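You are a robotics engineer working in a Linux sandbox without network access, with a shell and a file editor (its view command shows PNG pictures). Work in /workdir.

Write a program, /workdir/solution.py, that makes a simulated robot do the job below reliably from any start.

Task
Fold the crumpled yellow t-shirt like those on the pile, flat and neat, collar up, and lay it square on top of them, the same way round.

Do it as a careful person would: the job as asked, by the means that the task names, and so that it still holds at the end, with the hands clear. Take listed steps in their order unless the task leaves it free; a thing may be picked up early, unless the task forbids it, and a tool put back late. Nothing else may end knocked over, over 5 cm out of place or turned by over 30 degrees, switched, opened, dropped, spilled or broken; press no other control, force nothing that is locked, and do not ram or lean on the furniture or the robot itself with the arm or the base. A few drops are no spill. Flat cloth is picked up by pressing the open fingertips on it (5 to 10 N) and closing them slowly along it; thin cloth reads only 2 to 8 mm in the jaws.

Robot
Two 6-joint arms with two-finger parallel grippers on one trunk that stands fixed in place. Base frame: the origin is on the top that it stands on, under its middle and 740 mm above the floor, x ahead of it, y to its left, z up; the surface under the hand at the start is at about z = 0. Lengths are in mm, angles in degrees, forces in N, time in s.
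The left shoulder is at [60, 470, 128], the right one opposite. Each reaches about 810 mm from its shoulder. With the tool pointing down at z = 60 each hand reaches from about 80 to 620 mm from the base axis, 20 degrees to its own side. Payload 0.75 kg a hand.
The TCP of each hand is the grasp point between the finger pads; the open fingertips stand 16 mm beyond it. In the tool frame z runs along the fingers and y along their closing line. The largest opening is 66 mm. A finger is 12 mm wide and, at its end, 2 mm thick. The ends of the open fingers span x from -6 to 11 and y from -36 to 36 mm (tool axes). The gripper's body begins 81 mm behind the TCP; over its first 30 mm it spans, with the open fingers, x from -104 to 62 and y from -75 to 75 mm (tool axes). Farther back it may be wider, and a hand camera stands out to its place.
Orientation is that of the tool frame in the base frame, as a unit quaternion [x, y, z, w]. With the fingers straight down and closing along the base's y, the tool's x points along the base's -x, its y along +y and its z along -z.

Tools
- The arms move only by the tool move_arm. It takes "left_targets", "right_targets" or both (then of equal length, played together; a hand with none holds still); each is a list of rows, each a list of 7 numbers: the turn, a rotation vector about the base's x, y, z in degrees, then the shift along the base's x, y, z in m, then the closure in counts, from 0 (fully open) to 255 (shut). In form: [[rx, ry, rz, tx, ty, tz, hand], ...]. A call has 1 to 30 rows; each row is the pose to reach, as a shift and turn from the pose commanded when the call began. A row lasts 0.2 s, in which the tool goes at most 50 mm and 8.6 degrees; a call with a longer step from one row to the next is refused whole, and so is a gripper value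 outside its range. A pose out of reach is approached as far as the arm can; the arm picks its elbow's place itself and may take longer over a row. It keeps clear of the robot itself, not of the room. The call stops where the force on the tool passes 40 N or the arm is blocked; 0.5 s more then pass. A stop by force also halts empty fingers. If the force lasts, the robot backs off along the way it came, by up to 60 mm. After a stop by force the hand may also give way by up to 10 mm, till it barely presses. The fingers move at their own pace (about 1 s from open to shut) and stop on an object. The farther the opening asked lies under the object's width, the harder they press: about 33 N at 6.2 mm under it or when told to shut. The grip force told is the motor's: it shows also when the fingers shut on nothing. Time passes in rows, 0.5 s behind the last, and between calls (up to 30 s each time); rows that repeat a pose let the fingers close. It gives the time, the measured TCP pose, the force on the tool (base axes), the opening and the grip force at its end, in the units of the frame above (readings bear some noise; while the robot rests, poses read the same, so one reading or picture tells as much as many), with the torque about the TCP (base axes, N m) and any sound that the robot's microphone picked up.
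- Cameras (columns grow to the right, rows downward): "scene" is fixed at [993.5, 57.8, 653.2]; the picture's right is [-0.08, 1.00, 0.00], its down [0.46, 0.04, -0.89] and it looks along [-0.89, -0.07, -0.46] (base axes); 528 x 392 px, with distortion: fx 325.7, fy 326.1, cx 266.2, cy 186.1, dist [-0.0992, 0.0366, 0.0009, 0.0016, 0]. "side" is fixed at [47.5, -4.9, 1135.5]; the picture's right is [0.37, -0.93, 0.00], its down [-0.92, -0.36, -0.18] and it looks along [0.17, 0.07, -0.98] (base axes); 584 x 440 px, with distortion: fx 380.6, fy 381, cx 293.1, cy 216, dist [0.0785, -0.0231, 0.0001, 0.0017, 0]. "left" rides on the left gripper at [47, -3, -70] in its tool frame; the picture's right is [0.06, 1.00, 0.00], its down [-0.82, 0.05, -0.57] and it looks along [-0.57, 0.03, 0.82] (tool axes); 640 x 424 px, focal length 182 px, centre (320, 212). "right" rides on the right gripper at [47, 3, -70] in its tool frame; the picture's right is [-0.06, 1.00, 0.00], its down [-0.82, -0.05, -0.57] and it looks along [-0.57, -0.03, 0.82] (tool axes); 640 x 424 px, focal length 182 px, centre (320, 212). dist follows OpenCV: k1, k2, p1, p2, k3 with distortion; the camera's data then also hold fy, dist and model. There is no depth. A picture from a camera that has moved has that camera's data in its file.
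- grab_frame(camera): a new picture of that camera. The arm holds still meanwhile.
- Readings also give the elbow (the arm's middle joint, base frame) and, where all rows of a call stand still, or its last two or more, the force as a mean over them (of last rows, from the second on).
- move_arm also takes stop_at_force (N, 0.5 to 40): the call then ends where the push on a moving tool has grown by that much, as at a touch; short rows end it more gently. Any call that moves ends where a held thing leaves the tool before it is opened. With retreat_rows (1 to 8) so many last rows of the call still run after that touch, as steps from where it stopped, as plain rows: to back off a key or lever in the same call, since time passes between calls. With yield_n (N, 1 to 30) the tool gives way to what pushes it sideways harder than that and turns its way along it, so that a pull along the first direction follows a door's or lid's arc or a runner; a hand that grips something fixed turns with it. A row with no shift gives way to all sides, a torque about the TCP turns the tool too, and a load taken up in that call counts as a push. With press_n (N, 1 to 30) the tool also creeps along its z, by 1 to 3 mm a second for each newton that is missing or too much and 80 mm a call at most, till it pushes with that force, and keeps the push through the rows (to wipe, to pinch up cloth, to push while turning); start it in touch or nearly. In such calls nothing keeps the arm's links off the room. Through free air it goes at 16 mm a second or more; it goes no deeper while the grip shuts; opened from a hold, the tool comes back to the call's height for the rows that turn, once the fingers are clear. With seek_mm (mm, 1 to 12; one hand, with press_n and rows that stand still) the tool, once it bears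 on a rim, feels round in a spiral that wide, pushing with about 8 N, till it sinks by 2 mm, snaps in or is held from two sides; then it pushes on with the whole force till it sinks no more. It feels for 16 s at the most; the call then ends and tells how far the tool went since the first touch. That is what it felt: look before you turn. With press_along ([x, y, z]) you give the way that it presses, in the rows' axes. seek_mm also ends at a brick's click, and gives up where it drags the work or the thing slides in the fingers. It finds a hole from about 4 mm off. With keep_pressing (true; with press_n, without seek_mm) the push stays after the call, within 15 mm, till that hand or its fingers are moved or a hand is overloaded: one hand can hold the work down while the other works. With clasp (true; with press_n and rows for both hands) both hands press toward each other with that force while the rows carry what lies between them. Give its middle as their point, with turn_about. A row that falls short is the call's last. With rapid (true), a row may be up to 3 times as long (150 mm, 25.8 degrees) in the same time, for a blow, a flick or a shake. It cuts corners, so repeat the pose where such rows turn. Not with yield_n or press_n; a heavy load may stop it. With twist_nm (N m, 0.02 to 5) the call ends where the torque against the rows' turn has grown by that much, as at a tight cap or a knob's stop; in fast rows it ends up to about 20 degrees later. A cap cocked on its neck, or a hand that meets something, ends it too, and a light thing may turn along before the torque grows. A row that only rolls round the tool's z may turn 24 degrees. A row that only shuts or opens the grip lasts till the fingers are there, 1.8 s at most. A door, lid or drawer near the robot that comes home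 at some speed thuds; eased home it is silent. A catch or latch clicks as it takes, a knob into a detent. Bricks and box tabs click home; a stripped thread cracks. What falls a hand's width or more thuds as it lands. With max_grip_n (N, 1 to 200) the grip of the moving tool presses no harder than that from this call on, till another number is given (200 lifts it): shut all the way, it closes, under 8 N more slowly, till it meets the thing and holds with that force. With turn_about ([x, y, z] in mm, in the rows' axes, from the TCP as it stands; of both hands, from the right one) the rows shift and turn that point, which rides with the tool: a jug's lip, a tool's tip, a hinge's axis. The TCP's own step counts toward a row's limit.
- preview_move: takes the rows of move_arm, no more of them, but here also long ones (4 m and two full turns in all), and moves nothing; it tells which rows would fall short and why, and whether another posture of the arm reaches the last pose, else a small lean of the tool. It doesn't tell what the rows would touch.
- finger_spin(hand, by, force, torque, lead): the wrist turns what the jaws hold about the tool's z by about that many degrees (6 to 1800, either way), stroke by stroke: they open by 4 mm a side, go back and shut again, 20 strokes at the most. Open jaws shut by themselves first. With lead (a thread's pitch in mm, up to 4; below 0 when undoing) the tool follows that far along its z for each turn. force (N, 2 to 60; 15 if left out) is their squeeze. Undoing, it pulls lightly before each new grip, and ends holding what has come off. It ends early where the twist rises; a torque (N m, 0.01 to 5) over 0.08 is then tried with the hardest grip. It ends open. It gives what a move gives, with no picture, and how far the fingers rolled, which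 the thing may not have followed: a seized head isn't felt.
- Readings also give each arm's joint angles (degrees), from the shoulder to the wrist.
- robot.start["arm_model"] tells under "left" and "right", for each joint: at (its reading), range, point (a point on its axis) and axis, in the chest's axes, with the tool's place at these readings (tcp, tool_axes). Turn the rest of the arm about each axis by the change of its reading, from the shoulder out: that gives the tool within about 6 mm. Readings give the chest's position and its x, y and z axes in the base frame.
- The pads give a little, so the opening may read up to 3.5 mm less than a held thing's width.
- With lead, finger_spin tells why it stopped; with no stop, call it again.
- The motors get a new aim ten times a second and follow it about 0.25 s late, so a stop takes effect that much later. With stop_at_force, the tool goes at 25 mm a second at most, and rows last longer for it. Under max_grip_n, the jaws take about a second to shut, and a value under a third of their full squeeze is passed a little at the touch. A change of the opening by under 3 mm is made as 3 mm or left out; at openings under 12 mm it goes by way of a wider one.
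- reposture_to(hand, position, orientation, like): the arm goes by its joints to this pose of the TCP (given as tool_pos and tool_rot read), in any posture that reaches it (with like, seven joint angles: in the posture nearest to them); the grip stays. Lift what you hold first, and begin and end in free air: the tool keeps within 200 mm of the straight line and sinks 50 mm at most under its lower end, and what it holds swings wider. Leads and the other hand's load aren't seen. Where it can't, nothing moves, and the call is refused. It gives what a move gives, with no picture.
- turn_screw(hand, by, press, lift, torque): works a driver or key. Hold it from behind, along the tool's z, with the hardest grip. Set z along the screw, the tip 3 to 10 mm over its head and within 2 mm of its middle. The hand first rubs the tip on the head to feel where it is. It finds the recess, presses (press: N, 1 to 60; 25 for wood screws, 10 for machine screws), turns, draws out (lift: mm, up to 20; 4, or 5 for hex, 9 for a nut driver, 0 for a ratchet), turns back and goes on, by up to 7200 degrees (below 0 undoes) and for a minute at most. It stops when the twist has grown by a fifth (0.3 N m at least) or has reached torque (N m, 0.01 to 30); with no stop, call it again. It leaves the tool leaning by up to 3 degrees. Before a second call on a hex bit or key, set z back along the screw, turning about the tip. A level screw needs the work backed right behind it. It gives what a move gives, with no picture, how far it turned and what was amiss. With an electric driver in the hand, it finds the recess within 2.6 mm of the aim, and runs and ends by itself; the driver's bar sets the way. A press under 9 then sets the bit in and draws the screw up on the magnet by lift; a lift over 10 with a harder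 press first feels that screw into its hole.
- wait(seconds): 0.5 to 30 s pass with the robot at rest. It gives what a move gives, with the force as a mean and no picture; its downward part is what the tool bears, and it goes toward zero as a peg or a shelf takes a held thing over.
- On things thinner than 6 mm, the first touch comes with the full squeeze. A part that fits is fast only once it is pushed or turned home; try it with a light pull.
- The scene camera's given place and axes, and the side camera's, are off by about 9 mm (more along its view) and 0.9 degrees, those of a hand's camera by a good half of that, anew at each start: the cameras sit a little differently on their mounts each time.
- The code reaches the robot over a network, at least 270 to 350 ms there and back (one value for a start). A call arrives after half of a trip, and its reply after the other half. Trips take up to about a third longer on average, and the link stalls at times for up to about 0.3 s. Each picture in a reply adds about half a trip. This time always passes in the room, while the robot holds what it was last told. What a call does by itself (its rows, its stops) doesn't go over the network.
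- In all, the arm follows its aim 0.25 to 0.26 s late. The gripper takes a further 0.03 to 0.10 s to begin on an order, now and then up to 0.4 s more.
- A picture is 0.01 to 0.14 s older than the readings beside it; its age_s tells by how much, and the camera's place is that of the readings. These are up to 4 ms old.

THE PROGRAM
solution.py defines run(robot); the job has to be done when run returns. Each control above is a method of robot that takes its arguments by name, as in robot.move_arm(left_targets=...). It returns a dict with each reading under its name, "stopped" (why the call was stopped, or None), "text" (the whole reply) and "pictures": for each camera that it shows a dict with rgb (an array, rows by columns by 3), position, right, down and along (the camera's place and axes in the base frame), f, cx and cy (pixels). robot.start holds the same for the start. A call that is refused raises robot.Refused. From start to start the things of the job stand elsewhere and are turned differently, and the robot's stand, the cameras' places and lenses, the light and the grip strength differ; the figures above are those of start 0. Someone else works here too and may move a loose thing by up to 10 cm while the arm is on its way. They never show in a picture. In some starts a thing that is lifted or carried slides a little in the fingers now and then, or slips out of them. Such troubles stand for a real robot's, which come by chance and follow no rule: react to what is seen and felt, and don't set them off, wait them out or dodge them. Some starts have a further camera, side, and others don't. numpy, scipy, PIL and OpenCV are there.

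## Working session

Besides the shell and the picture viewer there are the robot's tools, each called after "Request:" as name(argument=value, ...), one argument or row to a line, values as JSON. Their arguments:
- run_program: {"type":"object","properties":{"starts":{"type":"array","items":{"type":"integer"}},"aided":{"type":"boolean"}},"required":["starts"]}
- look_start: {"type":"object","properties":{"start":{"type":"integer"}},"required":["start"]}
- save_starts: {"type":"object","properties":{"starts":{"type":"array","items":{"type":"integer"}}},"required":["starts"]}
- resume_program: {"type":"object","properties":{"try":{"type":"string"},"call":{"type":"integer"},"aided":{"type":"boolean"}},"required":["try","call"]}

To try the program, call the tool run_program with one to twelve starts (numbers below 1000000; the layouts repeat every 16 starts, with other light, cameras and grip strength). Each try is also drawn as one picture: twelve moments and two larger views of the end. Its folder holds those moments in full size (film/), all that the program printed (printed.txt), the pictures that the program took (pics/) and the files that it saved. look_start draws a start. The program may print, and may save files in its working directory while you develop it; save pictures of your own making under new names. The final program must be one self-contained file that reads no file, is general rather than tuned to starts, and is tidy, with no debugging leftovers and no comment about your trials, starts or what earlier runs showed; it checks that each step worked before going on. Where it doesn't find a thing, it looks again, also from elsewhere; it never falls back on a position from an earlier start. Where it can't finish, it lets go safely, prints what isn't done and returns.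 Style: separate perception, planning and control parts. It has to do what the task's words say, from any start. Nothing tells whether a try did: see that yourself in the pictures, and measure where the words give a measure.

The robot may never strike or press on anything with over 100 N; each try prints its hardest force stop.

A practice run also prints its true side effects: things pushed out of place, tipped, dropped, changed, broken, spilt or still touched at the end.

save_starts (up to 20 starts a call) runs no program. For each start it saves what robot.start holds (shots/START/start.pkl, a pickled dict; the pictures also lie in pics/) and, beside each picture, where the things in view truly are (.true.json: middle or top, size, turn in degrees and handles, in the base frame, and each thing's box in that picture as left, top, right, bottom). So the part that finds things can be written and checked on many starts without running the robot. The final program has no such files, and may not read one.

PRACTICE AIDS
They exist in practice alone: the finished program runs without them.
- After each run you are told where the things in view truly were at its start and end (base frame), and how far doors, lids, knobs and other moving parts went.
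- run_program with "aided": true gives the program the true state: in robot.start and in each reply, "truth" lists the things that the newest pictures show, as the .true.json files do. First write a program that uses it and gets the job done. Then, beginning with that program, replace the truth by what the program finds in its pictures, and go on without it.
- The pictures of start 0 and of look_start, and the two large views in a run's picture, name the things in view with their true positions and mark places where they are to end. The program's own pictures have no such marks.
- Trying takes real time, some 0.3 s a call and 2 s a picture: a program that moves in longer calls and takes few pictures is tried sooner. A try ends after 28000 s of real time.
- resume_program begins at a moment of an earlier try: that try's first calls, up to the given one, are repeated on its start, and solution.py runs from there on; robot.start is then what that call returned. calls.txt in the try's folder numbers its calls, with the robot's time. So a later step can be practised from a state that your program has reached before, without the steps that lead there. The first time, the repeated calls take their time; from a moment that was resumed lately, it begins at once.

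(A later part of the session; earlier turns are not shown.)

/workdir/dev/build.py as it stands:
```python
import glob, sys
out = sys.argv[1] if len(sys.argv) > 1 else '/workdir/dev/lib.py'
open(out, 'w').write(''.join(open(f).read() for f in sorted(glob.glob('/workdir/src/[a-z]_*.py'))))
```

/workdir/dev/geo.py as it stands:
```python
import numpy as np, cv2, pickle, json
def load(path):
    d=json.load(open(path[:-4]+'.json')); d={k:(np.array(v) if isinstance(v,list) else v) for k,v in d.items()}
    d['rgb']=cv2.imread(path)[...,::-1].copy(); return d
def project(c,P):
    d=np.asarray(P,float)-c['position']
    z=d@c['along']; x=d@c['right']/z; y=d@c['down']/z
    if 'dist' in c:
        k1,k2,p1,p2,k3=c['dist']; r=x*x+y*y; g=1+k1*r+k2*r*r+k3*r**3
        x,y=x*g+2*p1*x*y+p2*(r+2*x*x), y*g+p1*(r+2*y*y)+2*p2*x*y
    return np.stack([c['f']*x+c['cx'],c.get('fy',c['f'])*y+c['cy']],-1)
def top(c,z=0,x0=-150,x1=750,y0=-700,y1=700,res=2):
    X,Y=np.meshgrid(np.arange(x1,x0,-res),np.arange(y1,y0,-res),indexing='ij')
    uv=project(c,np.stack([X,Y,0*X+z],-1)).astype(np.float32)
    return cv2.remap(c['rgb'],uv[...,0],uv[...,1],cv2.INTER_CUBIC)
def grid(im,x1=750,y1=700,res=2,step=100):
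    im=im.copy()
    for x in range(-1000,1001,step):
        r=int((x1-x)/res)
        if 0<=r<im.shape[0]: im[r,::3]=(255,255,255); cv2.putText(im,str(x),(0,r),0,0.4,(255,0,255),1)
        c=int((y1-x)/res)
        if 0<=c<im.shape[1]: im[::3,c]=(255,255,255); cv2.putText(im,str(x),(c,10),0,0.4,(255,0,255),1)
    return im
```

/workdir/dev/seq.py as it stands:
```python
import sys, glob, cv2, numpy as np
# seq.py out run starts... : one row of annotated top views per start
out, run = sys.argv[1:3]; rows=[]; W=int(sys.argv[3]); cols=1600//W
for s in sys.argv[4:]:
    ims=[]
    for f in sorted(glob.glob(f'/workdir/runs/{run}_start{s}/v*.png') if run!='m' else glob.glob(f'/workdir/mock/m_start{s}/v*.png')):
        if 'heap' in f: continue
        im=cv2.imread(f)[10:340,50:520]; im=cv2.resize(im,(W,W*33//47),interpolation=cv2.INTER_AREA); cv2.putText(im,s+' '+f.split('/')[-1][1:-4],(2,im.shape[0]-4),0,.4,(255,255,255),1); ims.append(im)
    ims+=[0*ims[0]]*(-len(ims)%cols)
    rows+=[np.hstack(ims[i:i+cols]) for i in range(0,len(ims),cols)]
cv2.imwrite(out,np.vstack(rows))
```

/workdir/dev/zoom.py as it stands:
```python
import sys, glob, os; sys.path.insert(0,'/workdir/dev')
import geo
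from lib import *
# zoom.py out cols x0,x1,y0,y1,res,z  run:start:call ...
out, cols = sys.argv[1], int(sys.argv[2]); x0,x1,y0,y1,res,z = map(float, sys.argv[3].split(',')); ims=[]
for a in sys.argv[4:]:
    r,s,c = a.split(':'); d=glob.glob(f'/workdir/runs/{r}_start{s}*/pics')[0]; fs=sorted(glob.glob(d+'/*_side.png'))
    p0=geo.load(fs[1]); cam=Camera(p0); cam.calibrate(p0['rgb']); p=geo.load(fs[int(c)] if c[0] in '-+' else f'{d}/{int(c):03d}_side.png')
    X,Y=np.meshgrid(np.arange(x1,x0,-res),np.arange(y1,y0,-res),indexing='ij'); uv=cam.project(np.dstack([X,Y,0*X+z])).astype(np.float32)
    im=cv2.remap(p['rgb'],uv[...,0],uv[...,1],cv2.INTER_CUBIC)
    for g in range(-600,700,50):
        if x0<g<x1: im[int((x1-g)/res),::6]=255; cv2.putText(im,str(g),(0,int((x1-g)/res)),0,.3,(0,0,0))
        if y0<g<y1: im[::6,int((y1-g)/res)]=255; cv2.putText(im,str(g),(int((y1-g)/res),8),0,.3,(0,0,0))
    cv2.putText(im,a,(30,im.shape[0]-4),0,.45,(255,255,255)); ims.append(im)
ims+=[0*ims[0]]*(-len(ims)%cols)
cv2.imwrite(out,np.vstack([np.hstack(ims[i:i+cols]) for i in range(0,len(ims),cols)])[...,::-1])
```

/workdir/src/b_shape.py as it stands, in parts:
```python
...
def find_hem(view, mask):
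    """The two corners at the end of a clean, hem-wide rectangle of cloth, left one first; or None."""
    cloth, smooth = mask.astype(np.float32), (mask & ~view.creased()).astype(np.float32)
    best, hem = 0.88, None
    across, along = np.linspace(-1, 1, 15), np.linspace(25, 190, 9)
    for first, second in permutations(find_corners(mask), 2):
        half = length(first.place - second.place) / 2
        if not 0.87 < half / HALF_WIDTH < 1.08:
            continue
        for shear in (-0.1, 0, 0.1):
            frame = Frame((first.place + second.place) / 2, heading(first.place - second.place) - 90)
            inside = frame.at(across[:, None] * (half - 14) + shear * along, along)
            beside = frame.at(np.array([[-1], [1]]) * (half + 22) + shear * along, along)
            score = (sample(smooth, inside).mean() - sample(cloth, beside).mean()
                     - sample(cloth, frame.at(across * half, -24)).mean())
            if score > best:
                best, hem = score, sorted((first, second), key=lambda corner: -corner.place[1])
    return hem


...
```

View /workdir/view/a.png

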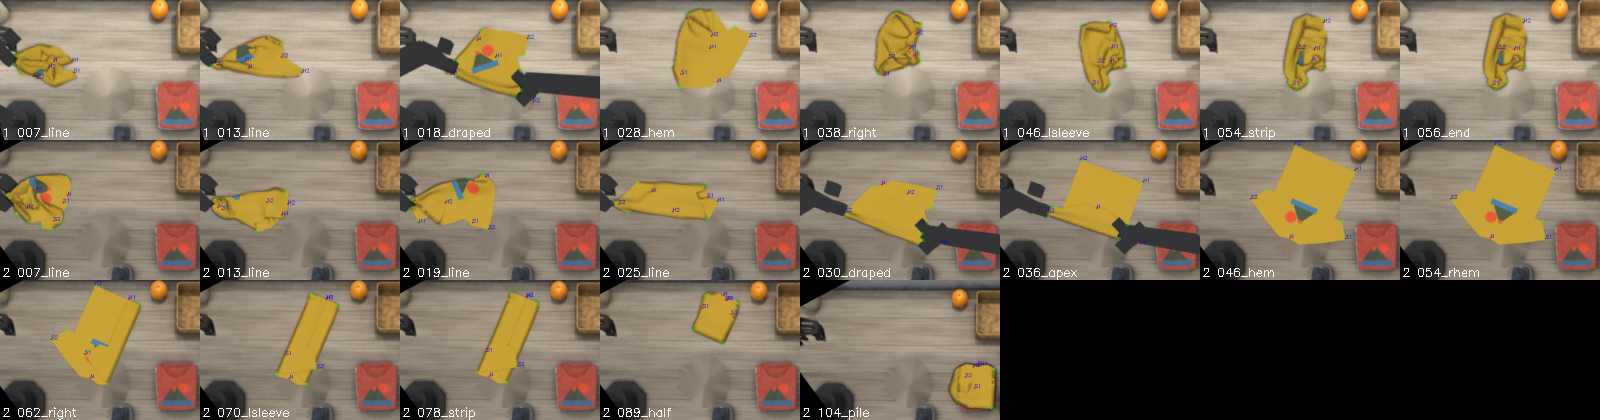

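```bash
cd /workdir; sed -i 's/if not 0.87 < half \/ HALF_WIDTH < 1.08:/if not 0.92 < half \/ HALF_WIDTH < 1.07:/' src/b_shape.py; python3 dev/build.py; cp dev/exp2.py solution.py
```

```text
(no output)
```

Request:
run_program(
  starts=[0,1,2,3,4,5,6,7,8,9,10,11],
  aided=true,
)

```text
start 0: the program ran to its end; ended at 247 s after 111 calls; force stops 0; side effects: none; picture: runs/008_start0/film.png
truly, at the start (base frame, mm): yellow t-shirt middle [162.0, 74.0, 22.0], its own corners (two of the hem, then the upper outer ends) [[109.0, 58.0, 3.0], [167.0, 79.0, 2.0], [186.0, 8.0, 1.0], [135.0, 194.0, 2.0]], the middle of its top edge [213.0, 102.0, 2.0], 22% lying open; flat washing basket middle [485.0, -390.0, 38.0], turned 0.0 degrees; folded red t-shirt middle [135.0, -251.0, 52.0], turned -90.0 degrees; mug middle [565.0, 590.0, 48.0], turned 110.0 degrees; folded white t-shirt middle [143.0, -245.0, 31.0], turned -89.0 degrees; orange middle [575.0, -170.0, 35.0], turned -90.0 degrees; folded teal t-shirt middle [135.0, -253.0, 10.0], turned -91.0 degrees
truly, at the end (base frame, mm): yellow t-shirt middle [123.0, -200.0, 69.0], its own corners (two of the hem, then the upper outer ends) [[229.0, -307.0, 72.0], [219.0, -164.0, 73.0], [99.0, -102.0, 1.0], [111.0, -159.0, 69.0]], the middle of its top edge [173.0, -128.0, 9.0], 28% lying open; flat washing basket middle [485.0, -390.0, 38.0], turned 0.0 degrees; mug middle [565.0, 590.0, 48.0], turned 110.0 degrees; folded red t-shirt middle [135.0, -251.0, 52.0], turned -90.0 degrees; folded white t-shirt middle [143.0, -245.0, 31.0], turned -89.0 degrees; folded teal t-shirt middle [135.0, -253.0, 10.0], turned -91.0 degrees

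start 1: the program ran to its end; ended at 185 s after 87 calls; force stops 0; side effects: none; picture: runs/008_start1/film.png
truly, at the start (base frame, mm): yellow t-shirt middle [198.0, 61.0, 22.0], its own corners (two of the hem, then the upper outer ends) [[147.0, 39.0, 3.0], [203.0, 66.0, 2.0], [229.0, -2.0, 1.0], [158.0, 177.0, 2.0]], the middle of its top edge [245.0, 94.0, 2.0], 22% lying open; flat washing basket middle [485.0, -390.0, 38.0], turned 0.0 degrees; folded red t-shirt middle [135.0, -251.0, 52.0], turned -90.0 degrees; folded white t-shirt middle [143.0, -245.0, 31.0], turned -89.0 degrees; orange middle [575.0, -170.0, 35.0], turned -90.0 degrees; folded teal t-shirt middle [135.0, -253.0, 10.0], turned -91.0 degrees; mug middle [565.0, 590.0, 48.0], turned 110.0 degrees
truly, at the end (base frame, mm): yellow t-shirt middle [118.0, -201.0, 70.0], its own corners (two of the hem, then the upper outer ends) [[224.0, -299.0, 72.0], [209.0, -204.0, 85.0], [95.0, -115.0, 63.0], [96.0, -144.0, 37.0]], the middle of its top edge [187.0, -136.0, 2.0], 26% lying open; flat washing basket middle [485.0, -390.0, 38.0], turned 0.0 degrees; mug middle [565.0, 590.0, 48.0], turned 110.0 degrees; folded red t-shirt middle [135.0, -251.0, 52.0], turned -90.0 degrees; folded white t-shirt middle [143.0, -245.0, 31.0], turned -89.0 degrees; folded teal t-shirt middle [135.0, -253.0, 10.0], turned -91.0 degrees

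start 2: the program ran to its end; ended at 136 s after 48 calls; force stops 0; side effects: child tee is still touched; picture: runs/008_start2/film.png
truly, at the start (base frame, mm): yellow t-shirt middle [161.0, 77.0, 22.0], its own corners (two of the hem, then the upper outer ends) [[105.0, 74.0, 3.0], [167.0, 81.0, 2.0], [168.0, 7.0, 1.0], [162.0, 200.0, 2.0]], the middle of its top edge [216.0, 93.0, 2.0], 22% lying open; flat washing basket middle [485.0, -390.0, 38.0], turned 0.0 degrees; folded red t-shirt middle [135.0, -251.0, 52.0], turned -90.0 degrees; folded white t-shirt middle [143.0, -245.0, 31.0], turned -89.0 degrees; orange middle [575.0, -170.0, 35.0], turned -90.0 degrees; folded teal t-shirt middle [135.0, -253.0, 10.0], turned -91.0 degrees; mug middle [565.0, 590.0, 48.0], turned 110.0 degrees
truly, at the end (base frame, mm): yellow t-shirt middle [356.0, 136.0, 10.0], its own corners (two of the hem, then the upper outer ends) [[311.0, 103.0, 4.0], [165.0, -3.0, 12.0], [282.0, 299.0, 13.0], [471.0, 129.0, 1.0]], the middle of its top edge [473.0, 249.0, 9.0], 53% lying open; folded white t-shirt middle [143.0, -245.0, 31.0], turned -89.0 degrees; folded red t-shirt middle [135.0, -251.0, 52.0], turned -90.0 degrees; folded teal t-shirt middle [135.0, -253.0, 10.0], turned -91.0 degrees; mug middle [565.0, 590.0, 48.0], turned 110.0 degrees; orange middle [575.0, -170.0, 35.0], turned -90.0 degrees

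start 3: the program ran to its end; ended at 76 s after 34 calls; force stops 3, the hardest at 59 N; side effects: none; picture: runs/008_start3/film.png
truly, at the start (base frame, mm): yellow t-shirt middle [145.0, 144.0, 22.0], its own corners (two of the hem, then the upper outer ends) [[89.0, 143.0, 3.0], [151.0, 148.0, 2.0], [150.0, 74.0, 1.0], [150.0, 267.0, 2.0]], the middle of its top edge [201.0, 158.0, 2.0], 22% lying open; flat washing basket middle [485.0, -390.0, 38.0], turned 0.0 degrees; folded red t-shirt middle [135.0, -251.0, 52.0], turned -90.0 degrees; folded white t-shirt middle [143.0, -245.0, 31.0], turned -89.0 degrees; orange middle [575.0, -170.0, 35.0], turned -90.0 degrees; mug middle [565.0, 590.0, 48.0], turned 110.0 degrees; folded teal t-shirt middle [135.0, -253.0, 10.0], turned -91.0 degrees
truly, at the end (base frame, mm): yellow t-shirt middle [334.0, 112.0, 7.0], its own corners (two of the hem, then the upper outer ends) [[569.0, 178.0, 2.0], [462.0, -101.0, 12.0], [164.0, -77.0, 14.0], [300.0, 374.0, 1.0]], the middle of its top edge [334.0, 121.0, 6.0], 73% lying open; orange middle [575.0, -170.0, 35.0], turned -90.0 degrees; flat washing basket middle [485.0, -390.0, 38.0], turned 0.0 degrees; folded red t-shirt middle [135.0, -251.0, 52.0], turned -90.0 degrees; folded white t-shirt middle [143.0, -245.0, 31.0], turned -89.0 degrees; folded teal t-shirt middle [135.0, -253.0, 10.0], turned -91.0 degrees; mug middle [565.0, 590.0, 48.0], turned 110.0 degrees

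start 4: the program ran to its end; ended at 138 s after 48 calls; force stops 0; side effects: child tee is still touched; picture: runs/008_start4/film.png
truly, at the start (base frame, mm): yellow t-shirt middle [217.0, 75.0, 22.0], its own corners (two of the hem, then the upper outer ends) [[162.0, 74.0, 3.0], [224.0, 79.0, 2.0], [223.0, 5.0, 1.0], [224.0, 198.0, 2.0]], the middle of its top edge [274.0, 89.0, 2.0], 22% lying open; flat washing basket middle [485.0, -390.0, 38.0], turned 0.0 degrees; folded red t-shirt middle [135.0, -251.0, 52.0], turned -90.0 degrees; mug middle [565.0, 590.0, 48.0], turned 110.0 degrees; folded white t-shirt middle [143.0, -245.0, 31.0], turned -89.0 degrees; orange middle [575.0, -170.0, 35.0], turned -90.0 degrees; folded teal t-shirt middle [135.0, -253.0, 10.0], turned -91.0 degrees
truly, at the end (base frame, mm): yellow t-shirt middle [338.0, 153.0, 10.0], its own corners (two of the hem, then the upper outer ends) [[169.0, 8.0, 25.0], [378.0, -52.0, 2.0], [518.0, 140.0, 24.0], [216.0, 275.0, 19.0]], the middle of its top edge [305.0, 147.0, 2.0], 51% lying open; folded white t-shirt middle [143.0, -245.0, 31.0], turned -89.0 degrees; folded red t-shirt middle [135.0, -251.0, 52.0], turned -90.0 degrees; folded teal t-shirt middle [135.0, -253.0, 10.0], turned -91.0 degrees; mug middle [565.0, 590.0, 48.0], turned 110.0 degrees; orange middle [575.0, -170.0, 35.0], turned -90.0 degrees

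start 5: the program ran to its end; ended at 148 s after 54 calls; force stops 0; side effects: child tee is still touched; picture: runs/008_start5/film.png
truly, at the start (base frame, mm): yellow t-shirt middle [184.0, 84.0, 22.0], its own corners (two of the hem, then the upper outer ends) [[137.0, 54.0, 3.0], [187.0, 90.0, 2.0], [225.0, 27.0, 1.0], [125.0, 192.0, 2.0]], the middle of its top edge [225.0, 125.0, 2.0], 22% lying open; flat washing basket middle [485.0, -390.0, 38.0], turned 0.0 degrees; folded red t-shirt middle [135.0, -251.0, 52.0], turned -90.0 degrees; folded white t-shirt middle [143.0, -245.0, 31.0], turned -89.0 degrees; orange middle [575.0, -170.0, 35.0], turned -90.0 degrees; folded teal t-shirt middle [135.0, -253.0, 10.0], turned -91.0 degrees
truly, at the end (base frame, mm): yellow t-shirt middle [266.0, 164.0, 15.0], its own corners (two of the hem, then the upper outer ends) [[142.0, -71.0, 21.0], [312.0, 50.0, 15.0], [307.0, 381.0, 12.0], [341.0, 38.0, 1.0]], the middle of its top edge [351.0, 295.0, 3.0], 35% lying open; folded white t-shirt middle [143.0, -245.0, 31.0], turned -89.0 degrees; folded red t-shirt middle [135.0, -251.0, 52.0], turned -90.0 degrees; folded teal t-shirt middle [135.0, -253.0, 10.0], turned -91.0 degrees; mug middle [565.0, 590.0, 48.0], turned 110.0 degrees; orange middle [575.0, -170.0, 35.0], turned -90.0 degrees

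start 6: the program ran to its end; ended at 104 s after 48 calls; force stops 2, the hardest at 40 N; side effects: none; picture: runs/008_start6/film.png
truly, at the start (base frame, mm): yellow t-shirt middle [166.0, 82.0, 22.0], its own corners (two of the hem, then the upper outer ends) [[111.0, 82.0, 3.0], [172.0, 86.0, 2.0], [171.0, 12.0, 1.0], [174.0, 205.0, 2.0]], the middle of its top edge [223.0, 95.0, 2.0], 22% lying open; flat washing basket middle [485.0, -390.0, 38.0], turned 0.0 degrees; folded red t-shirt middle [135.0, -251.0, 52.0], turned -90.0 degrees; folded white t-shirt middle [143.0, -245.0, 31.0], turned -89.0 degrees; orange middle [575.0, -170.0, 35.0], turned -90.0 degrees; folded teal t-shirt middle [135.0, -253.0, 10.0], turned -91.0 degrees
truly, at the end (base frame, mm): yellow t-shirt middle [325.0, 127.0, 9.0], its own corners (two of the hem, then the upper outer ends) [[541.0, 242.0, 9.0], [472.0, -62.0, 2.0], [167.0, -80.0, 7.0], [333.0, 369.0, 1.0]], the middle of its top edge [326.0, 131.0, 6.0], 67% lying open; flat washing basket middle [485.0, -390.0, 38.0], turned 0.0 degrees; mug middle [565.0, 590.0, 48.0], turned 110.0 degrees; folded red t-shirt middle [135.0, -251.0, 52.0], turned -90.0 degrees; folded white t-shirt middle [143.0, -245.0, 31.0], turned -89.0 degrees; folded teal t-shirt middle [135.0, -253.0, 10.0], turned -91.0 degrees

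start 7: the program ran to its end; ended at 94 s after 43 calls; force stops 6, the hardest at 69 N; side effects: none; picture: runs/008_start7/film.png
truly, at the start (base frame, mm): yellow t-shirt middle [106.0, 149.0, 22.0], its own corners (two of the hem, then the upper outer ends) [[52.0, 139.0, 3.0], [112.0, 153.0, 2.0], [123.0, 81.0, 1.0], [92.0, 271.0, 2.0]], the middle of its top edge [159.0, 171.0, 2.0], 22% lying open; flat washing basket middle [485.0, -390.0, 38.0], turned 0.0 degrees; folded red t-shirt middle [135.0, -251.0, 52.0], turned -90.0 degrees; mug middle [565.0, 590.0, 48.0], turned 110.0 degrees; folded white t-shirt middle [143.0, -245.0, 31.0], turned -89.0 degrees; orange middle [575.0, -170.0, 35.0], turned -90.0 degrees; folded teal t-shirt middle [135.0, -253.0, 10.0], turned -91.0 degrees
truly, at the end (base frame, mm): yellow t-shirt middle [331.0, 115.0, 5.0], its own corners (two of the hem, then the upper outer ends) [[575.0, 189.0, 2.0], [474.0, -91.0, 13.0], [160.0, -79.0, 13.0], [299.0, 381.0, 11.0]], the middle of its top edge [322.0, 127.0, 6.0], 75% lying open; flat washing basket middle [485.0, -390.0, 38.0], turned 0.0 degrees; mug middle [565.0, 590.0, 48.0], turned 110.0 degrees; folded red t-shirt middle [135.0, -251.0, 52.0], turned -90.0 degrees; folded white t-shirt middle [143.0, -245.0, 31.0], turned -89.0 degrees; folded teal t-shirt middle [135.0, -253.0, 10.0], turned -91.0 degrees

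start 8: the program ran to its end; ended at 61 s after 26 calls; force stops 1, the hardest at 73 N; side effects: none; picture: runs/008_start8/film.png
truly, at the start (base frame, mm): yellow t-shirt middle [178.0, 84.0, 22.0], its own corners (two of the hem, then the upper outer ends) [[140.0, 44.0, 3.0], [180.0, 91.0, 2.0], [232.0, 39.0, 1.0], [95.0, 175.0, 2.0]], the middle of its top edge [208.0, 134.0, 2.0], 22% lying open; flat washing basket middle [485.0, -390.0, 38.0], turned 0.0 degrees; folded red t-shirt middle [135.0, -251.0, 52.0], turned -90.0 degrees; folded white t-shirt middle [143.0, -245.0, 31.0], turned -89.0 degrees; orange middle [575.0, -170.0, 35.0], turned -90.0 degrees; folded teal t-shirt middle [135.0, -253.0, 10.0], turned -91.0 degrees; mug middle [565.0, 590.0, 48.0], turned 110.0 degrees
truly, at the end (base frame, mm): yellow t-shirt middle [343.0, 113.0, 5.0], its own corners (two of the hem, then the upper outer ends) [[587.0, 189.0, 2.0], [479.0, -92.0, 2.0], [168.0, -70.0, 15.0], [307.0, 376.0, 9.0]], the middle of its top edge [347.0, 119.0, 7.0], 73% lying open; orange middle [575.0, -170.0, 35.0], turned -90.0 degrees; flat washing basket middle [485.0, -390.0, 38.0], turned 0.0 degrees; folded red t-shirt middle [135.0, -251.0, 52.0], turned -90.0 degrees; folded white t-shirt middle [143.0, -245.0, 31.0], turned -89.0 degrees; folded teal t-shirt middle [135.0, -253.0, 10.0], turned -91.0 degrees; mug middle [565.0, 590.0, 48.0], turned 110.0 degrees

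start 9: the program ran to its end; ended at 55 s after 24 calls; force stops 2, the hardest at 80 N; side effects: none; picture: runs/008_start9/film.png
truly, at the start (base frame, mm): yellow t-shirt middle [158.0, 151.0, 22.0], its own corners (two of the hem, then the upper outer ends) [[105.0, 134.0, 3.0], [163.0, 156.0, 2.0], [182.0, 85.0, 1.0], [130.0, 270.0, 2.0]], the middle of its top edge [208.0, 179.0, 2.0], 22% lying open; flat washing basket middle [485.0, -390.0, 38.0], turned 0.0 degrees; folded red t-shirt middle [135.0, -251.0, 52.0], turned -90.0 degrees; mug middle [565.0, 590.0, 48.0], turned 110.0 degrees; folded white t-shirt middle [143.0, -245.0, 31.0], turned -89.0 degrees; orange middle [575.0, -170.0, 35.0], turned -90.0 degrees; folded teal t-shirt middle [135.0, -253.0, 10.0], turned -91.0 degrees
truly, at the end (base frame, mm): yellow t-shirt middle [334.0, 112.0, 7.0], its own corners (two of the hem, then the upper outer ends) [[576.0, 191.0, 7.0], [459.0, -90.0, 9.0], [177.0, -74.0, 9.0], [302.0, 378.0, 10.0]], the middle of its top edge [339.0, 122.0, 6.0], 73% lying open; orange middle [575.0, -170.0, 35.0], turned -90.0 degrees; flat washing basket middle [485.0, -390.0, 38.0], turned 0.0 degrees; folded white t-shirt middle [143.0, -245.0, 31.0], turned -89.0 degrees; folded red t-shirt middle [135.0, -251.0, 52.0], turned -90.0 degrees; folded teal t-shirt middle [135.0, -253.0, 10.0], turned -91.0 degrees; mug middle [565.0, 590.0, 48.0], turned 110.0 degrees

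start 10: the program ran to its end; ended at 107 s after 45 calls; force stops 5, the hardest at 89 N; side effects: none; picture: runs/008_start10/film.png
truly, at the start (base frame, mm): yellow t-shirt middle [180.0, 98.0, 22.0], its own corners (two of the hem, then the upper outer ends) [[125.0, 89.0, 3.0], [185.0, 102.0, 2.0], [195.0, 29.0, 1.0], [169.0, 220.0, 2.0]], the middle of its top edge [234.0, 119.0, 2.0], 22% lying open; flat washing basket middle [485.0, -390.0, 38.0], turned 0.0 degrees; folded red t-shirt middle [135.0, -251.0, 52.0], turned -90.0 degrees; folded white t-shirt middle [143.0, -245.0, 31.0], turned -89.0 degrees; orange middle [575.0, -170.0, 35.0], turned -90.0 degrees; folded teal t-shirt middle [135.0, -253.0, 10.0], turned -91.0 degrees; mug middle [565.0, 590.0, 48.0], turned 110.0 degrees
truly, at the end (base frame, mm): yellow t-shirt middle [334.0, 131.0, 8.0], its own corners (two of the hem, then the upper outer ends) [[556.0, 243.0, 5.0], [486.0, -73.0, 4.0], [166.0, -58.0, 16.0], [316.0, 380.0, 12.0]], the middle of its top edge [334.0, 140.0, 6.0], 68% lying open; flat washing basket middle [485.0, -390.0, 38.0], turned 0.0 degrees; mug middle [565.0, 590.0, 48.0], turned 110.0 degrees; folded red t-shirt middle [135.0, -251.0, 52.0], turned -90.0 degrees; folded white t-shirt middle [143.0, -245.0, 31.0], turned -89.0 degrees; folded teal t-shirt middle [135.0, -253.0, 10.0], turned -91.0 degrees

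start 11: the program ran to its end; ended at 91 s after 41 calls; force stops 0; side effects: child tee is still touched; picture: runs/008_start11/film.png
truly, at the start (base frame, mm): yellow t-shirt middle [204.0, 130.0, 22.0], its own corners (two of the hem, then the upper outer ends) [[151.0, 112.0, 3.0], [208.0, 135.0, 2.0], [229.0, 64.0, 1.0], [173.0, 249.0, 2.0]], the middle of its top edge [253.0, 159.0, 2.0], 22% lying open; flat washing basket middle [485.0, -390.0, 38.0], turned 0.0 degrees; folded red t-shirt middle [135.0, -251.0, 52.0], turned -90.0 degrees; folded white t-shirt middle [143.0, -245.0, 31.0], turned -89.0 degrees; orange middle [575.0, -170.0, 35.0], turned -90.0 degrees; folded teal t-shirt middle [135.0, -253.0, 10.0], turned -91.0 degrees; mug middle [565.0, 590.0, 48.0], turned 110.0 degrees
truly, at the end (base frame, mm): yellow t-shirt middle [321.0, 136.0, 8.0], its own corners (two of the hem, then the upper outer ends) [[560.0, 106.0, 2.0], [433.0, -41.0, 14.0], [229.0, 141.0, 21.0], [314.0, 282.0, 1.0]], the middle of its top edge [143.0, 202.0, 2.0], 67% lying open; flat washing basket middle [485.0, -390.0, 38.0], turned 0.0 degrees; mug middle [565.0, 590.0, 48.0], turned 110.0 degrees; folded red t-shirt middle [135.0, -251.0, 52.0], turned -90.0 degrees; folded white t-shirt middle [143.0, -245.0, 31.0], turned -89.0 degrees; folded teal t-shirt middle [135.0, -253.0, 10.0], turned -91.0 degrees
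```

```bash
cd /workdir; for s in 3 8 9 10 6 7; do echo "== $s"; grep -B2 -h 'stopped' runs/008_start$s/log.txt | grep -v -e SETBACK -e ' pic ' -e '^--'| cut -c1-260 | head -7; done; grep -h END runs/008_start*/log.txt | cut -c1-200; python3 dev/seq.py view/a.png 008 200 0 1 2 3 4 5 6 7 8 9 10 11
```

```text
== 3
ACT hem
  #19 t=49.5 real=18 cpu=0.2 | l [289. 368.  79.] F[-1. -0. -5.] w35.6 | r [157. -73.  76.] F[-0. -1. -4.] w36.2 
  #20 t=51.8 real=3 cpu=0.1 | l [541. 181.  95.] F[ 1. -1.  3.] w35.6 | r [451. -81.  84.] F[8. 8. 1.] w33.2 stopped in row 6 (left hand): the force on the tool passed its limit at 59 N (the readings are from after the stop); the commanded pose is now the meas
LOOK setback area 1082
ACT hem
  #24 t=59.0 real=4 cpu=0.3 | l [558. 195. 105.] F[13. -8.  4.] w34.4 | r [ 456. -100.   96.] F[ 8.  6. -0.] w34.2 stopped in row 8 (left hand): the force on the tool passed its limit at 40 N (the readings are from after the stop); the commanded pose is now th
LOOK setback area 1082
== 8
ACT hem
  #19 t=49.2 real=18 cpu=0.2 | l [291. 368.  82.] F[ 1. -1. -4.] w36.1 | r [163. -69.  73.] F[ 1.  1. -3.] w36.1 
  #20 t=51.5 real=3 cpu=0.1 | l [552. 188.  99.] F[ 1. -1.  4.] w33.1 | r [456. -88.  89.] F[8. 8. 0.] w33.1 stopped in row 6 (left hand): the force on the tool passed its limit at 73 N (the readings are from after the stop); the commanded pose is now the meas
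== 9
ACT hem
  #13 t=35.5 real=26 cpu=0.2 | l [288. 364.  81.] F[ 1.  0. -4.] w35.3 | r [162. -67.  72.] F[-0. -0. -4.] w36.0 
  #14 t=37.7 real=3 cpu=0.1 | l [544. 187.  92.] F[ 2. -2.  5.] w35.3 | r [447. -88.  80.] F[ 0. -0. -1.] w33.2 stopped in row 6 (left hand): the force on the tool passed its limit at 80 N (the readings are from after the stop); the commanded pose is now the m
LOOK setback area 1099
ACT hem
  #18 t=45.0 real=4 cpu=0.3 | l [557. 182.  94.] F[ 4. -4.  5.] w33.9 | r [457. -89.  86.] F[-0.  0. -2.] w33.9 stopped in row 8 (left hand): the force on the tool passed its limit at 55 N (the readings are from after the stop); the commanded pose is now the m
== 10
ACT hem
  #25 t=67.8 real=23 cpu=0.2 | l [286. 354.  83.] F[ 0.  0. -4.] w35.8 | r [164. -60.  74.] F[-0. -1. -4.] w35.8 
  #26 t=70.1 real=3 cpu=0.1 | l [535. 227.  72.] F[-8.  3. -0.] w33.0 | r [480. -64.  72.] F[10.  9.  1.] w33.0 stopped in row 6 (left hand): the force on the tool passed its limit at 61 N (the readings are from after the stop); the commanded pose is now the m
LOOK setback area 1020
ACT hem
  #30 t=78.0 real=3 cpu=0.3 | l [539. 245. 107.] F[-9.  4. -2.] w34.1 | r [479. -74. 104.] F[11. 10.  0.] w33.9 stopped in row 8 (left hand): the force on the tool passed its limit at 75 N (the readings are from after the stop); the commanded pose is now the m
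LOOK setback area 1020
== 6
ACT hem
  #25 t=58.4 real=20 cpu=0.2 | l [290. 368.  80.] F[ 1. -0. -3.] w35.4 | r [160. -68.  74.] F[ 0.  1. -4.] w35.7 
  #26 t=60.9 real=3 cpu=0.1 | l [531. 237.  43.] F[-0.  1. -2.] w35.4 | r [469. -62.  36.] F[ 6.  7. -1.] w35.7 stopped in row 6 (left hand): the force on the tool passed its limit at 40 N (the readings are from after the stop); the commanded pose is now the m
LOOK setback area 1006
ACT hem
  #30 t=68.5 real=4 cpu=0.3 | l [535. 234.  53.] F[ 2. -1. -2.] w34.2 | r [462. -56.  50.] F[-4. -4. -3.] w33.9 stopped in row 8 (left hand): the force on the tool passed its limit at 40 N (the readings are from after the stop); the commanded pose is now the m
== 7
ACT hem
  #19 t=49.6 real=20 cpu=0.2 | l [291. 374.  82.] F[ 0. -0. -3.] w36.6 | r [158. -76.  74.] F[ 1.  1. -4.] w36.3 
  #20 t=52.0 real=3 cpu=0.1 | l [548. 185.  93.] F[ 7. -5.  5.] w33.7 | r [462. -78.  84.] F[ 6.  6. -0.] w33.3 stopped in row 6 (left hand): the force on the tool passed its limit at 69 N (the readings are from after the stop); the commanded pose is now the m
LOOK setback area 1112
ACT hem
  #24 t=58.8 real=4 cpu=0.2 | l [552. 189. 104.] F[ 1. -0.  2.] w34.0 | r [471. -94. 103.] F[9. 8. 2.] w34.3 stopped in row 8 (left hand): the force on the tool passed its limit at 53 N (the readings are from after the stop); the commanded pose is now the meas
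LOOK setback area 1112
END empty
END the left hand fell short
END the left hand fell short
END the left hand fell short
```

View /workdir/view/a.png

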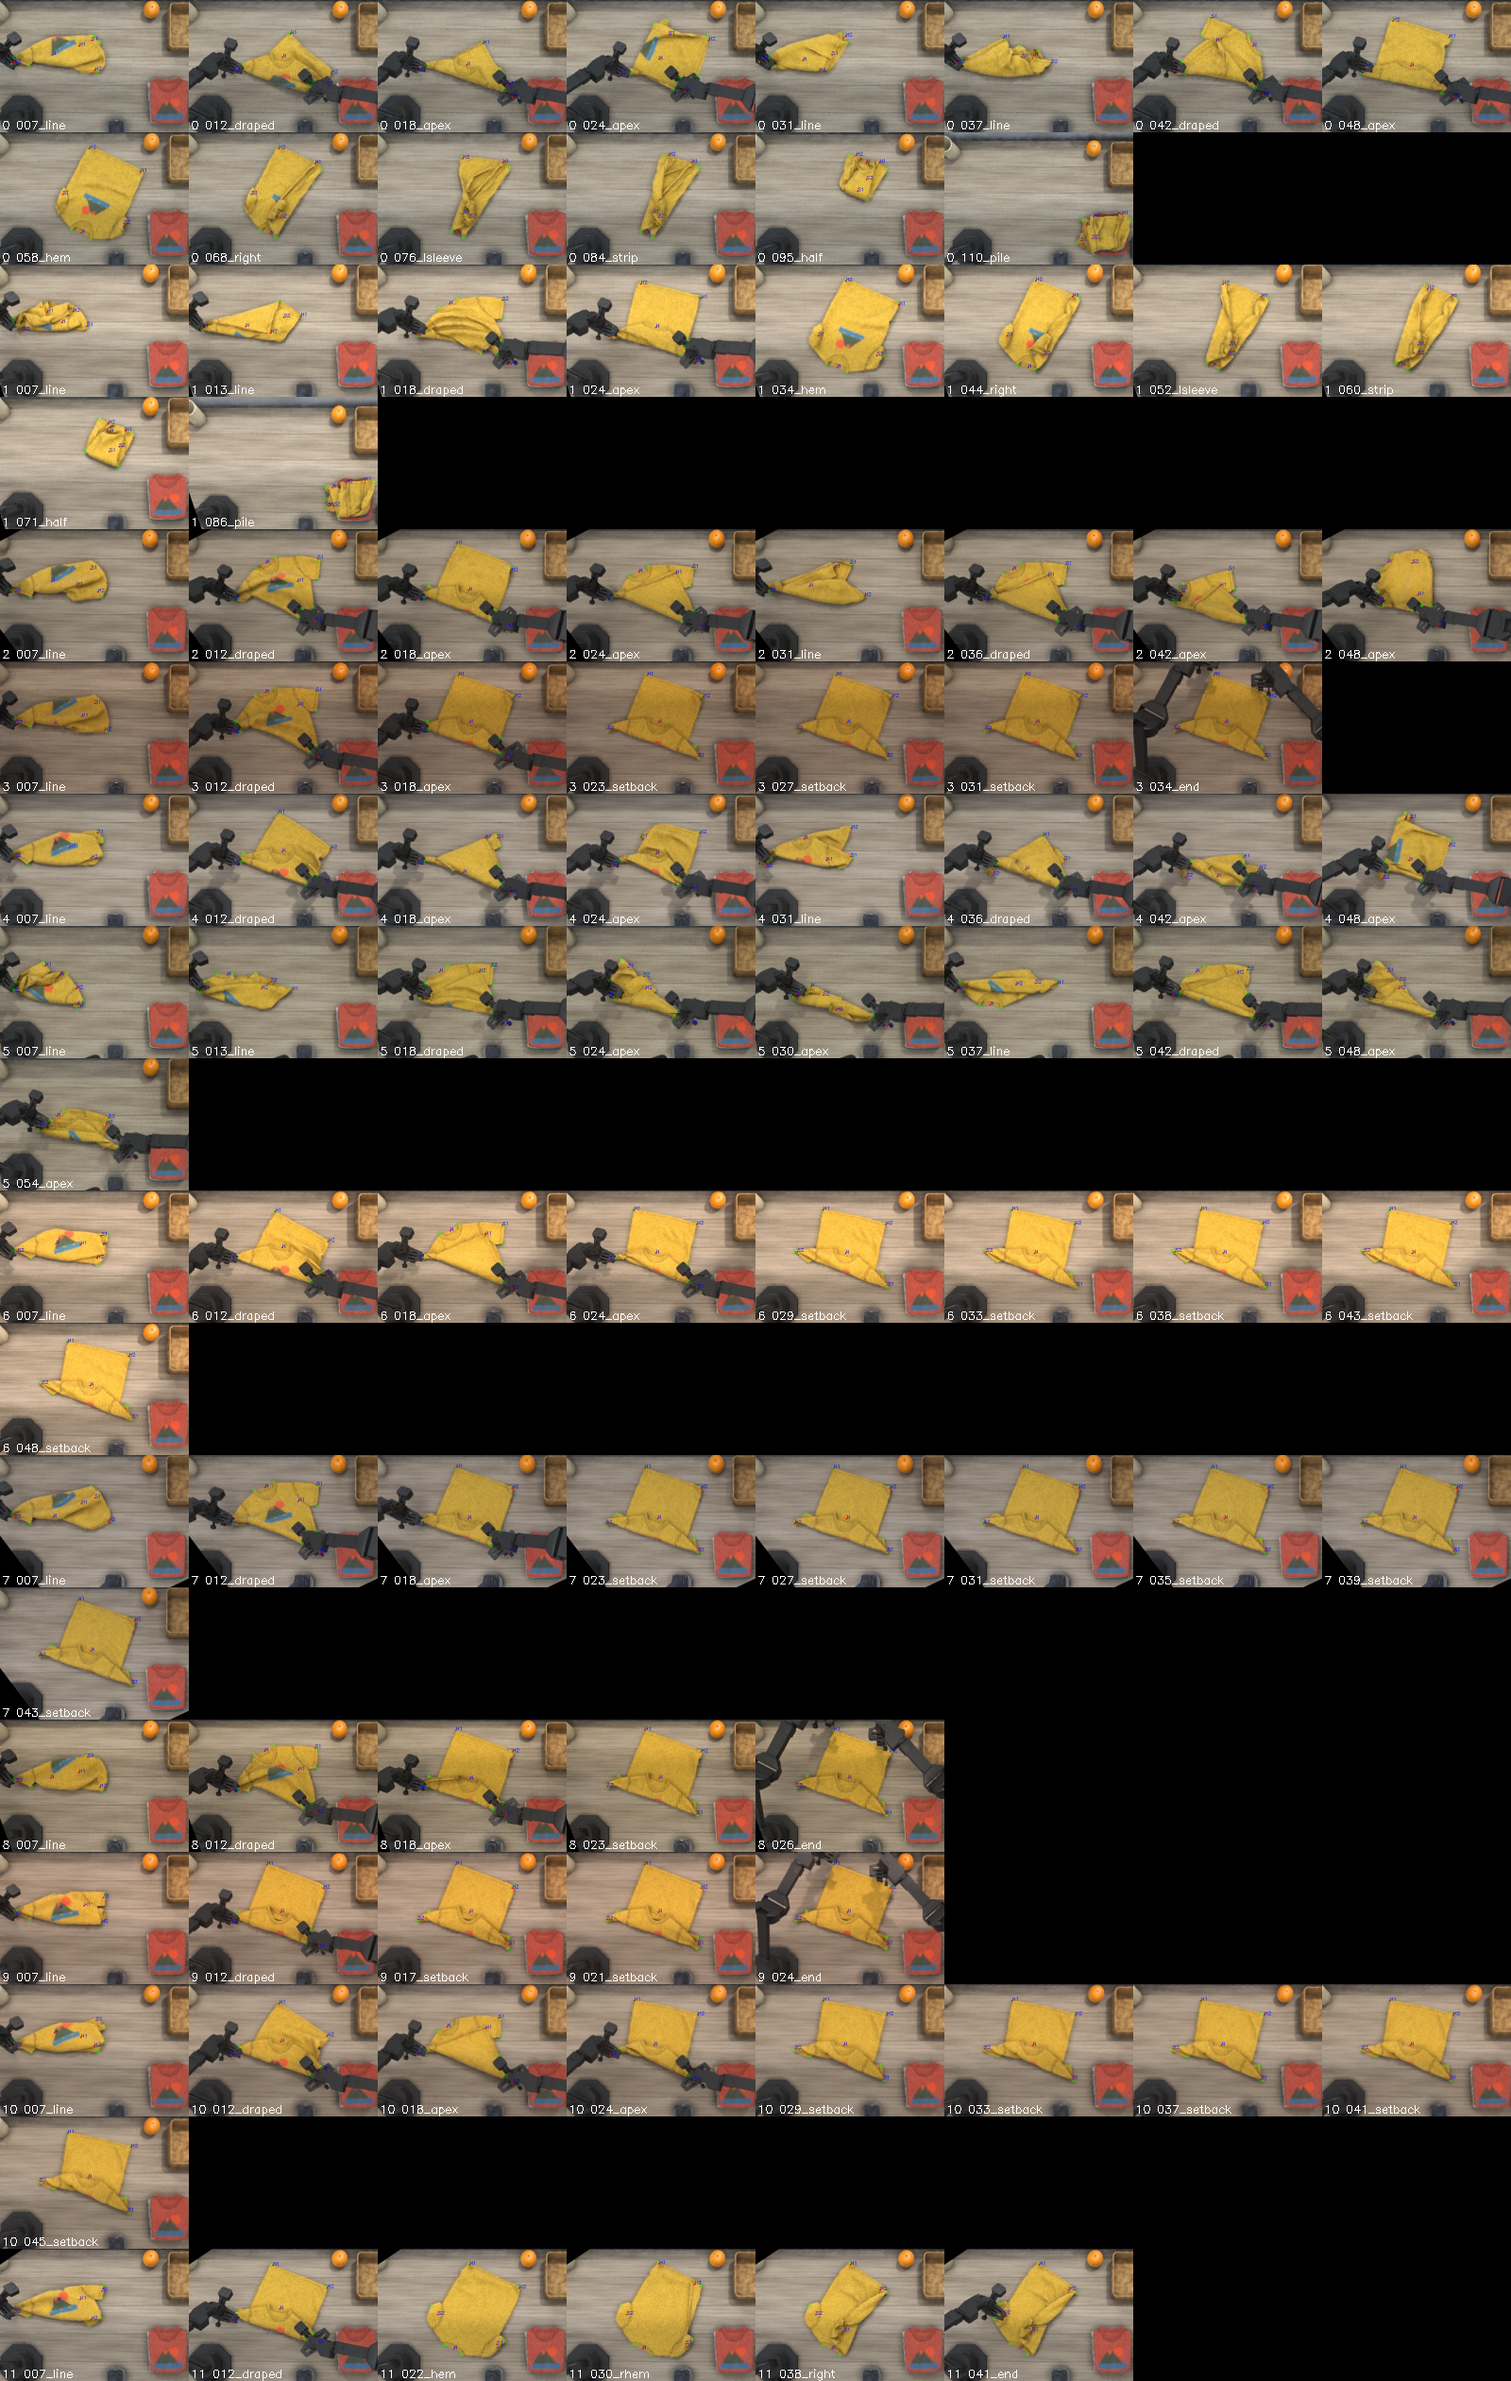

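```bash
cd /workdir; ls runs/008_start9/film runs/008_start0/pics | tr '\n' ' ' | cut -c1-1500; echo; for s in 0 1 2 4 5; do echo "== $s"; grep -e ACT -e PINCH -e 'line len' -e ' pic ' runs/008_start$s/log.txt | cut -c1-135 | head -17; done
```

```text
runs/008_start0/pics: 000_left.json 000_left.png 000_right.json 000_right.png 000_scene.json 000_scene.png 000_side.json 000_side.png 002_side.json 002_side.png 009_side.json 009_side.png 016_side.json 016_side.png 024_side.json 024_side.png 032_side.json 032_side.png 041_side.json 041_side.png 050_side.json 050_side.png 057_side.json 057_side.png 065_side.json 065_side.png 073_left.json 073_left.png 074_right.json 074_right.png 077_side.json 077_side.png 082_left.json 082_left.png 083_right.json 083_right.png 086_left.json 086_left.png 087_right.json 087_right.png 089_side.json 089_side.png 094_left.json 094_left.png 096_left.json 096_left.png 098_side.json 098_side.png 103_left.json 103_left.png 105_left.json 105_left.png 108_side.json 108_side.png 109_scene.json 109_scene.png 114_left.json 114_left.png 115_right.json 115_right.png 117_left.json 117_left.png 118_right.json 118_right.png 120_side.json 120_side.png 121_scene.json 121_scene.png 124_left.json 124_left.png 125_right.json 125_right.png 128_scene.json 128_scene.png 130_scene.json 130_scene.png 132_left.json 132_left.png 133_right.json 133_right.png 136_side.json 136_side.png 137_scene.json 137_scene.png  runs/008_start9/film: 00_0s.png 01_12s.png 02_12s.png 03_20s.png 04_26s.png 05_32s.png 06_32s.png 07_38s.png 08_45s.png 09_53s.png 10_53s.png 11_55s.png 

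== 0
  #2 pic [[109, 58, 3], [167, 79, 2], [186, 8, 1], [135, 194, 2]] [213.0, 102.0, 2.0] 0.22 65.0
ACT hang [128. 196.] 0.33
PINCH left [129. 184.] dev 2 lean [ 0. -0.] width 40 held 3.2 at [129. 191.  23.]
  #7 pic [[410, 184, 14], [289, 107, 2], [439, 121, 1], [326, 507, 34]] [366.0, 318.0, 2.0] 0.39 44.0
  line length 432.0
ACT both
PINCH right [424.  93.] dev -28 lean [-2. 36.] width 40 held 3.6 at [420.  92.   2.]
  #12 pic [[469, 75, 2], [273, -130, 2], [212, -106, 15], [281, 355, 20]] [353.0, 112.0, 6.0] 0.52 49.0
ACT apex right 487.0 [ 278. -134.]
PINCH right [ 278. -120.] dev -9 lean [0. 0.] width 40 held 2.8 at [ 271. -126.   18.]
  #18 pic [[423, 53, 9], [158, -89, 16], [219, -66, 1], [287, 381, 19]] [314.0, 136.0, 23.0] 0.36 44.0
ACT apex right 347.0 [427.  58.]
PINCH right [414.  62.] dev 35 lean [22.  8.] width 40 held 2.0 at [409.  64.  15.]
  #24 pic [[187, -9, 21], [437, -128, 2], [465, 71, 1], [270, 313, 18]] [344.0, 117.0, 2.0] 0.6 45.0
ACT hang [271. 260.] 0.32
PINCH left [278. 250.] dev 2 lean [ 0. -0.] width 40 held 3.6 at [272. 253.  23.]
  #31 pic [[284, 262, 3], [459, 129, 2], [366, 198, 1], [345, 547, 45]] [338.0, 342.0, 6.0] 0.35 50.0
== 1
  #2 pic [[147, 39, 3], [203, 66, 2], [229, -2, 1], [158, 177, 2]] [245.0, 94.0, 2.0] 0.22 65.0
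ACT hang [151. 180.] 0.33
PINCH left [154. 168.] dev 0 lean [ 0. -0.] width 40 held 4.2 at [152. 170.  24.]
  #7 pic [[402, 344, 27], [404, 215, 1], [332, 147, 1], [312, 462, 26]] [351.0, 270.0, 36.0] 0.27 63.0
  line length 355.0
ACT rehang
PINCH left [326. 155.] dev 8 lean [-0. -0.] width 40 held 1.9 at [324. 161.  17.]
  #13 pic [[383, 21, 2], [299, 172, 18], [325, 509, 31], [376, 105, 1]] [330.0, 296.0, 2.0] 0.4 45.0
  line length 479.0
ACT both
PINCH right [380.  38.] dev -5 lean [-1. 12.] width 40 held 3.4 at [378.  36.  11.]
  #18 pic [[142, -84, 24], [201, 57, 2], [290, 375, 17], [462, -41, 1]] [442.0, 221.0, 2.0] 0.58 36.0
ACT apex right 455.0 [462. -48.]
PINCH right [454. -37.] dev -20 lean [-2.  8.] width 40 held 3.0 at [452. -37.  13.]
  #24 pic [[471, -89, 8], [542, 210, 2], [283, 361, 15], [155, -67, 19]] [327.0, 135.0, 10.0] 0.7 36.0
ACT hem
PINCH left [538. 206.] dev -3 lean [ 0. -0.] width 34 held 3.0 at [529. 205.  10.]
== 2
  #2 pic [[105, 74, 3], [167, 81, 2], [168, 7, 1], [162, 200, 2]] [216.0, 93.0, 2.0] 0.22 65.0
ACT hang [154. 206.] 0.33
PINCH left [153. 194.] dev 1 lean [ 0. -0.] width 40 held 2.9 at [150. 200.  24.]
  #7 pic [[357, 198, 10], [326, 92, 2], [440, 125, 1], [328, 505, 31]] [379.0, 322.0, 10.0] 0.42 50.0
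  line length 431.0
ACT both
PINCH right [308.  79.] dev 5 lean [9. 8.] width 40 held 2.9 at [309.  77.  11.]
  #12 pic [[377, 39, 8], [184, -48, 2], [492, -62, 5], [285, 359, 15]] [470.0, 193.0, 6.0] 0.61 42.0
ACT apex right 469.0 [487. -72.]
PINCH right [478. -62.] dev -20 lean [-3.  8.] width 40 held 3.6 at [477. -61.  11.]
  #18 pic [[565, 188, 2], [429, -85, 2], [150, -69, 16], [290, 374, 14]] [333.0, 126.0, 6.0] 0.71 31.0
ACT apex right 480.0 [450. -85.]
PINCH right [446. -72.] dev -14 lean [-0.  0.] width 40 held 3.4 at [442. -72.  15.]
  #24 pic [[419, 36, 10], [146, -87, 14], [448, -48, 1], [290, 376, 15]] [426.0, 218.0, 2.0] 0.54 36.0
ACT hang [295. 356.] 0.2
PINCH left [302. 347.] dev 3 lean [ 0. -0.] width 40 held 5.3 at [298. 349.  25.]
  #31 pic [[448, 188, 35], [307, 36, 6], [468, 105, 10], [329, 511, 17]] [353.0, 311.0, 5.0] 0.39 52.0
== 4
  #2 pic [[162, 74, 3], [224, 79, 2], [223, 5, 1], [224, 198, 2]] [274.0, 89.0, 2.0] 0.22 65.0
ACT hang [215. 204.] 0.33
PINCH left [214. 192.] dev 4 lean [-0. -0.] width 40 held 3.3 at [210. 194.  25.]
  #7 pic [[369, 233, 2], [317, 126, 2], [444, 95, 1], [324, 507, 31]] [386.0, 311.0, 2.0] 0.39 44.0
  line length 442.0
ACT both
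PINCH right [405.  78.] dev -1 lean [ 3. 24.] width 40 held 4.0 at [405.  78.  13.]
  #12 pic [[541, 133, 8], [366, -127, 2], [198, -96, 11], [287, 356, 17]] [351.0, 115.0, 6.0] 0.64 40.0
ACT apex right 489.0 [ 370. -126.]
PINCH right [ 366. -113.] dev -12 lean [-0.  0.] width 40 held 3.0 at [ 362. -117.   17.]
  #18 pic [[417, 45, 13], [144, -80, 29], [417, -19, 1], [289, 381, 14]] [246.0, 152.0, 5.0] 0.38 39.0
ACT apex right 421.0 [434. -19.]
PINCH right [423. -10.] dev -28 lean [-3.  7.] width 40 held 5.0 at [423. -10.  10.]
  #24 pic [[424, 208, 2], [441, -84, 4], [160, -46, 16], [281, 350, 15]] [338.0, 133.0, 6.0] 0.5 42.0
ACT hang [303. 313.] 0.26
PINCH left [307. 302.] dev 3 lean [ 0. -0.] width 40 held 5.0 at [302. 303.  23.]
  #31 pic [[306, 225, 1], [467, 101, 2], [326, 104, 9], [273, 526, 36]] [415.0, 336.0, 27.0] 0.37 48.0
== 5
  #2 pic [[137, 54, 3], [187, 90, 2], [225, 27, 1], [125, 192, 2]] [225.0, 125.0, 2.0] 0.22 65.0
ACT hang [118. 193.] 0.34
PINCH left [122. 182.] dev 0 lean [ 0. -0.] width 40 held 3.4 at [121. 186.  25.]
  #7 pic [[440, 355, 2], [327, 197, 2], [246, 192, 1], [311, 509, 31]] [393.0, 278.0, 18.0] 0.33 57.0
  line length 342.0
ACT rehang
PINCH left [266. 176.] dev 4 lean [-0. -0.] width 40 held 4.3 at [261. 178.  20.]
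  #13 pic [[320, 67, 14], [325, 219, 25], [321, 504, 18], [362, 171, 1]] [394.0, 387.0, 2.0] 0.38 49.0
  line length 427.0
ACT both
PINCH right [321.  86.] dev -6 lean [-5. 15.] width 40 held 3.1 at [321.  89.   9.]
  #18 pic [[145, -57, 36], [409, 73, 14], [287, 345, 5], [439, 13, 1]] [410.0, 272.0, 2.0] 0.51 45.0
ACT apex left 395.0 [441. 234.]
PINCH left [428. 229.] dev -13 lean [0. 0.] width 40 held 3.1 at [422. 231.  16.]
  #24 pic [[149, -42, 34], [327, 186, 35], [434, 275, 1], [388, 196, 6]] [292.0, 364.0, 11.0] 0.33 44.0
ACT apex left 454.0 [470. 306.]
PINCH left [456. 302.] dev -9 lean [0. 0.] width 40 held 3.0 at [451. 305.  16.]
```

```bash
cd /workdir; python3 dev/zoom.py view/a.png 4 80,620,-200,480,1.7,4 008:0:+2 008:0:+3 008:0:+4 008:0:+5 008:4:+2 008:4:+3 008:4:+4 008:4:+5 008:2:+4 008:6:+3 008:1:+2 008:1:+4
```

```text
(no output)
```

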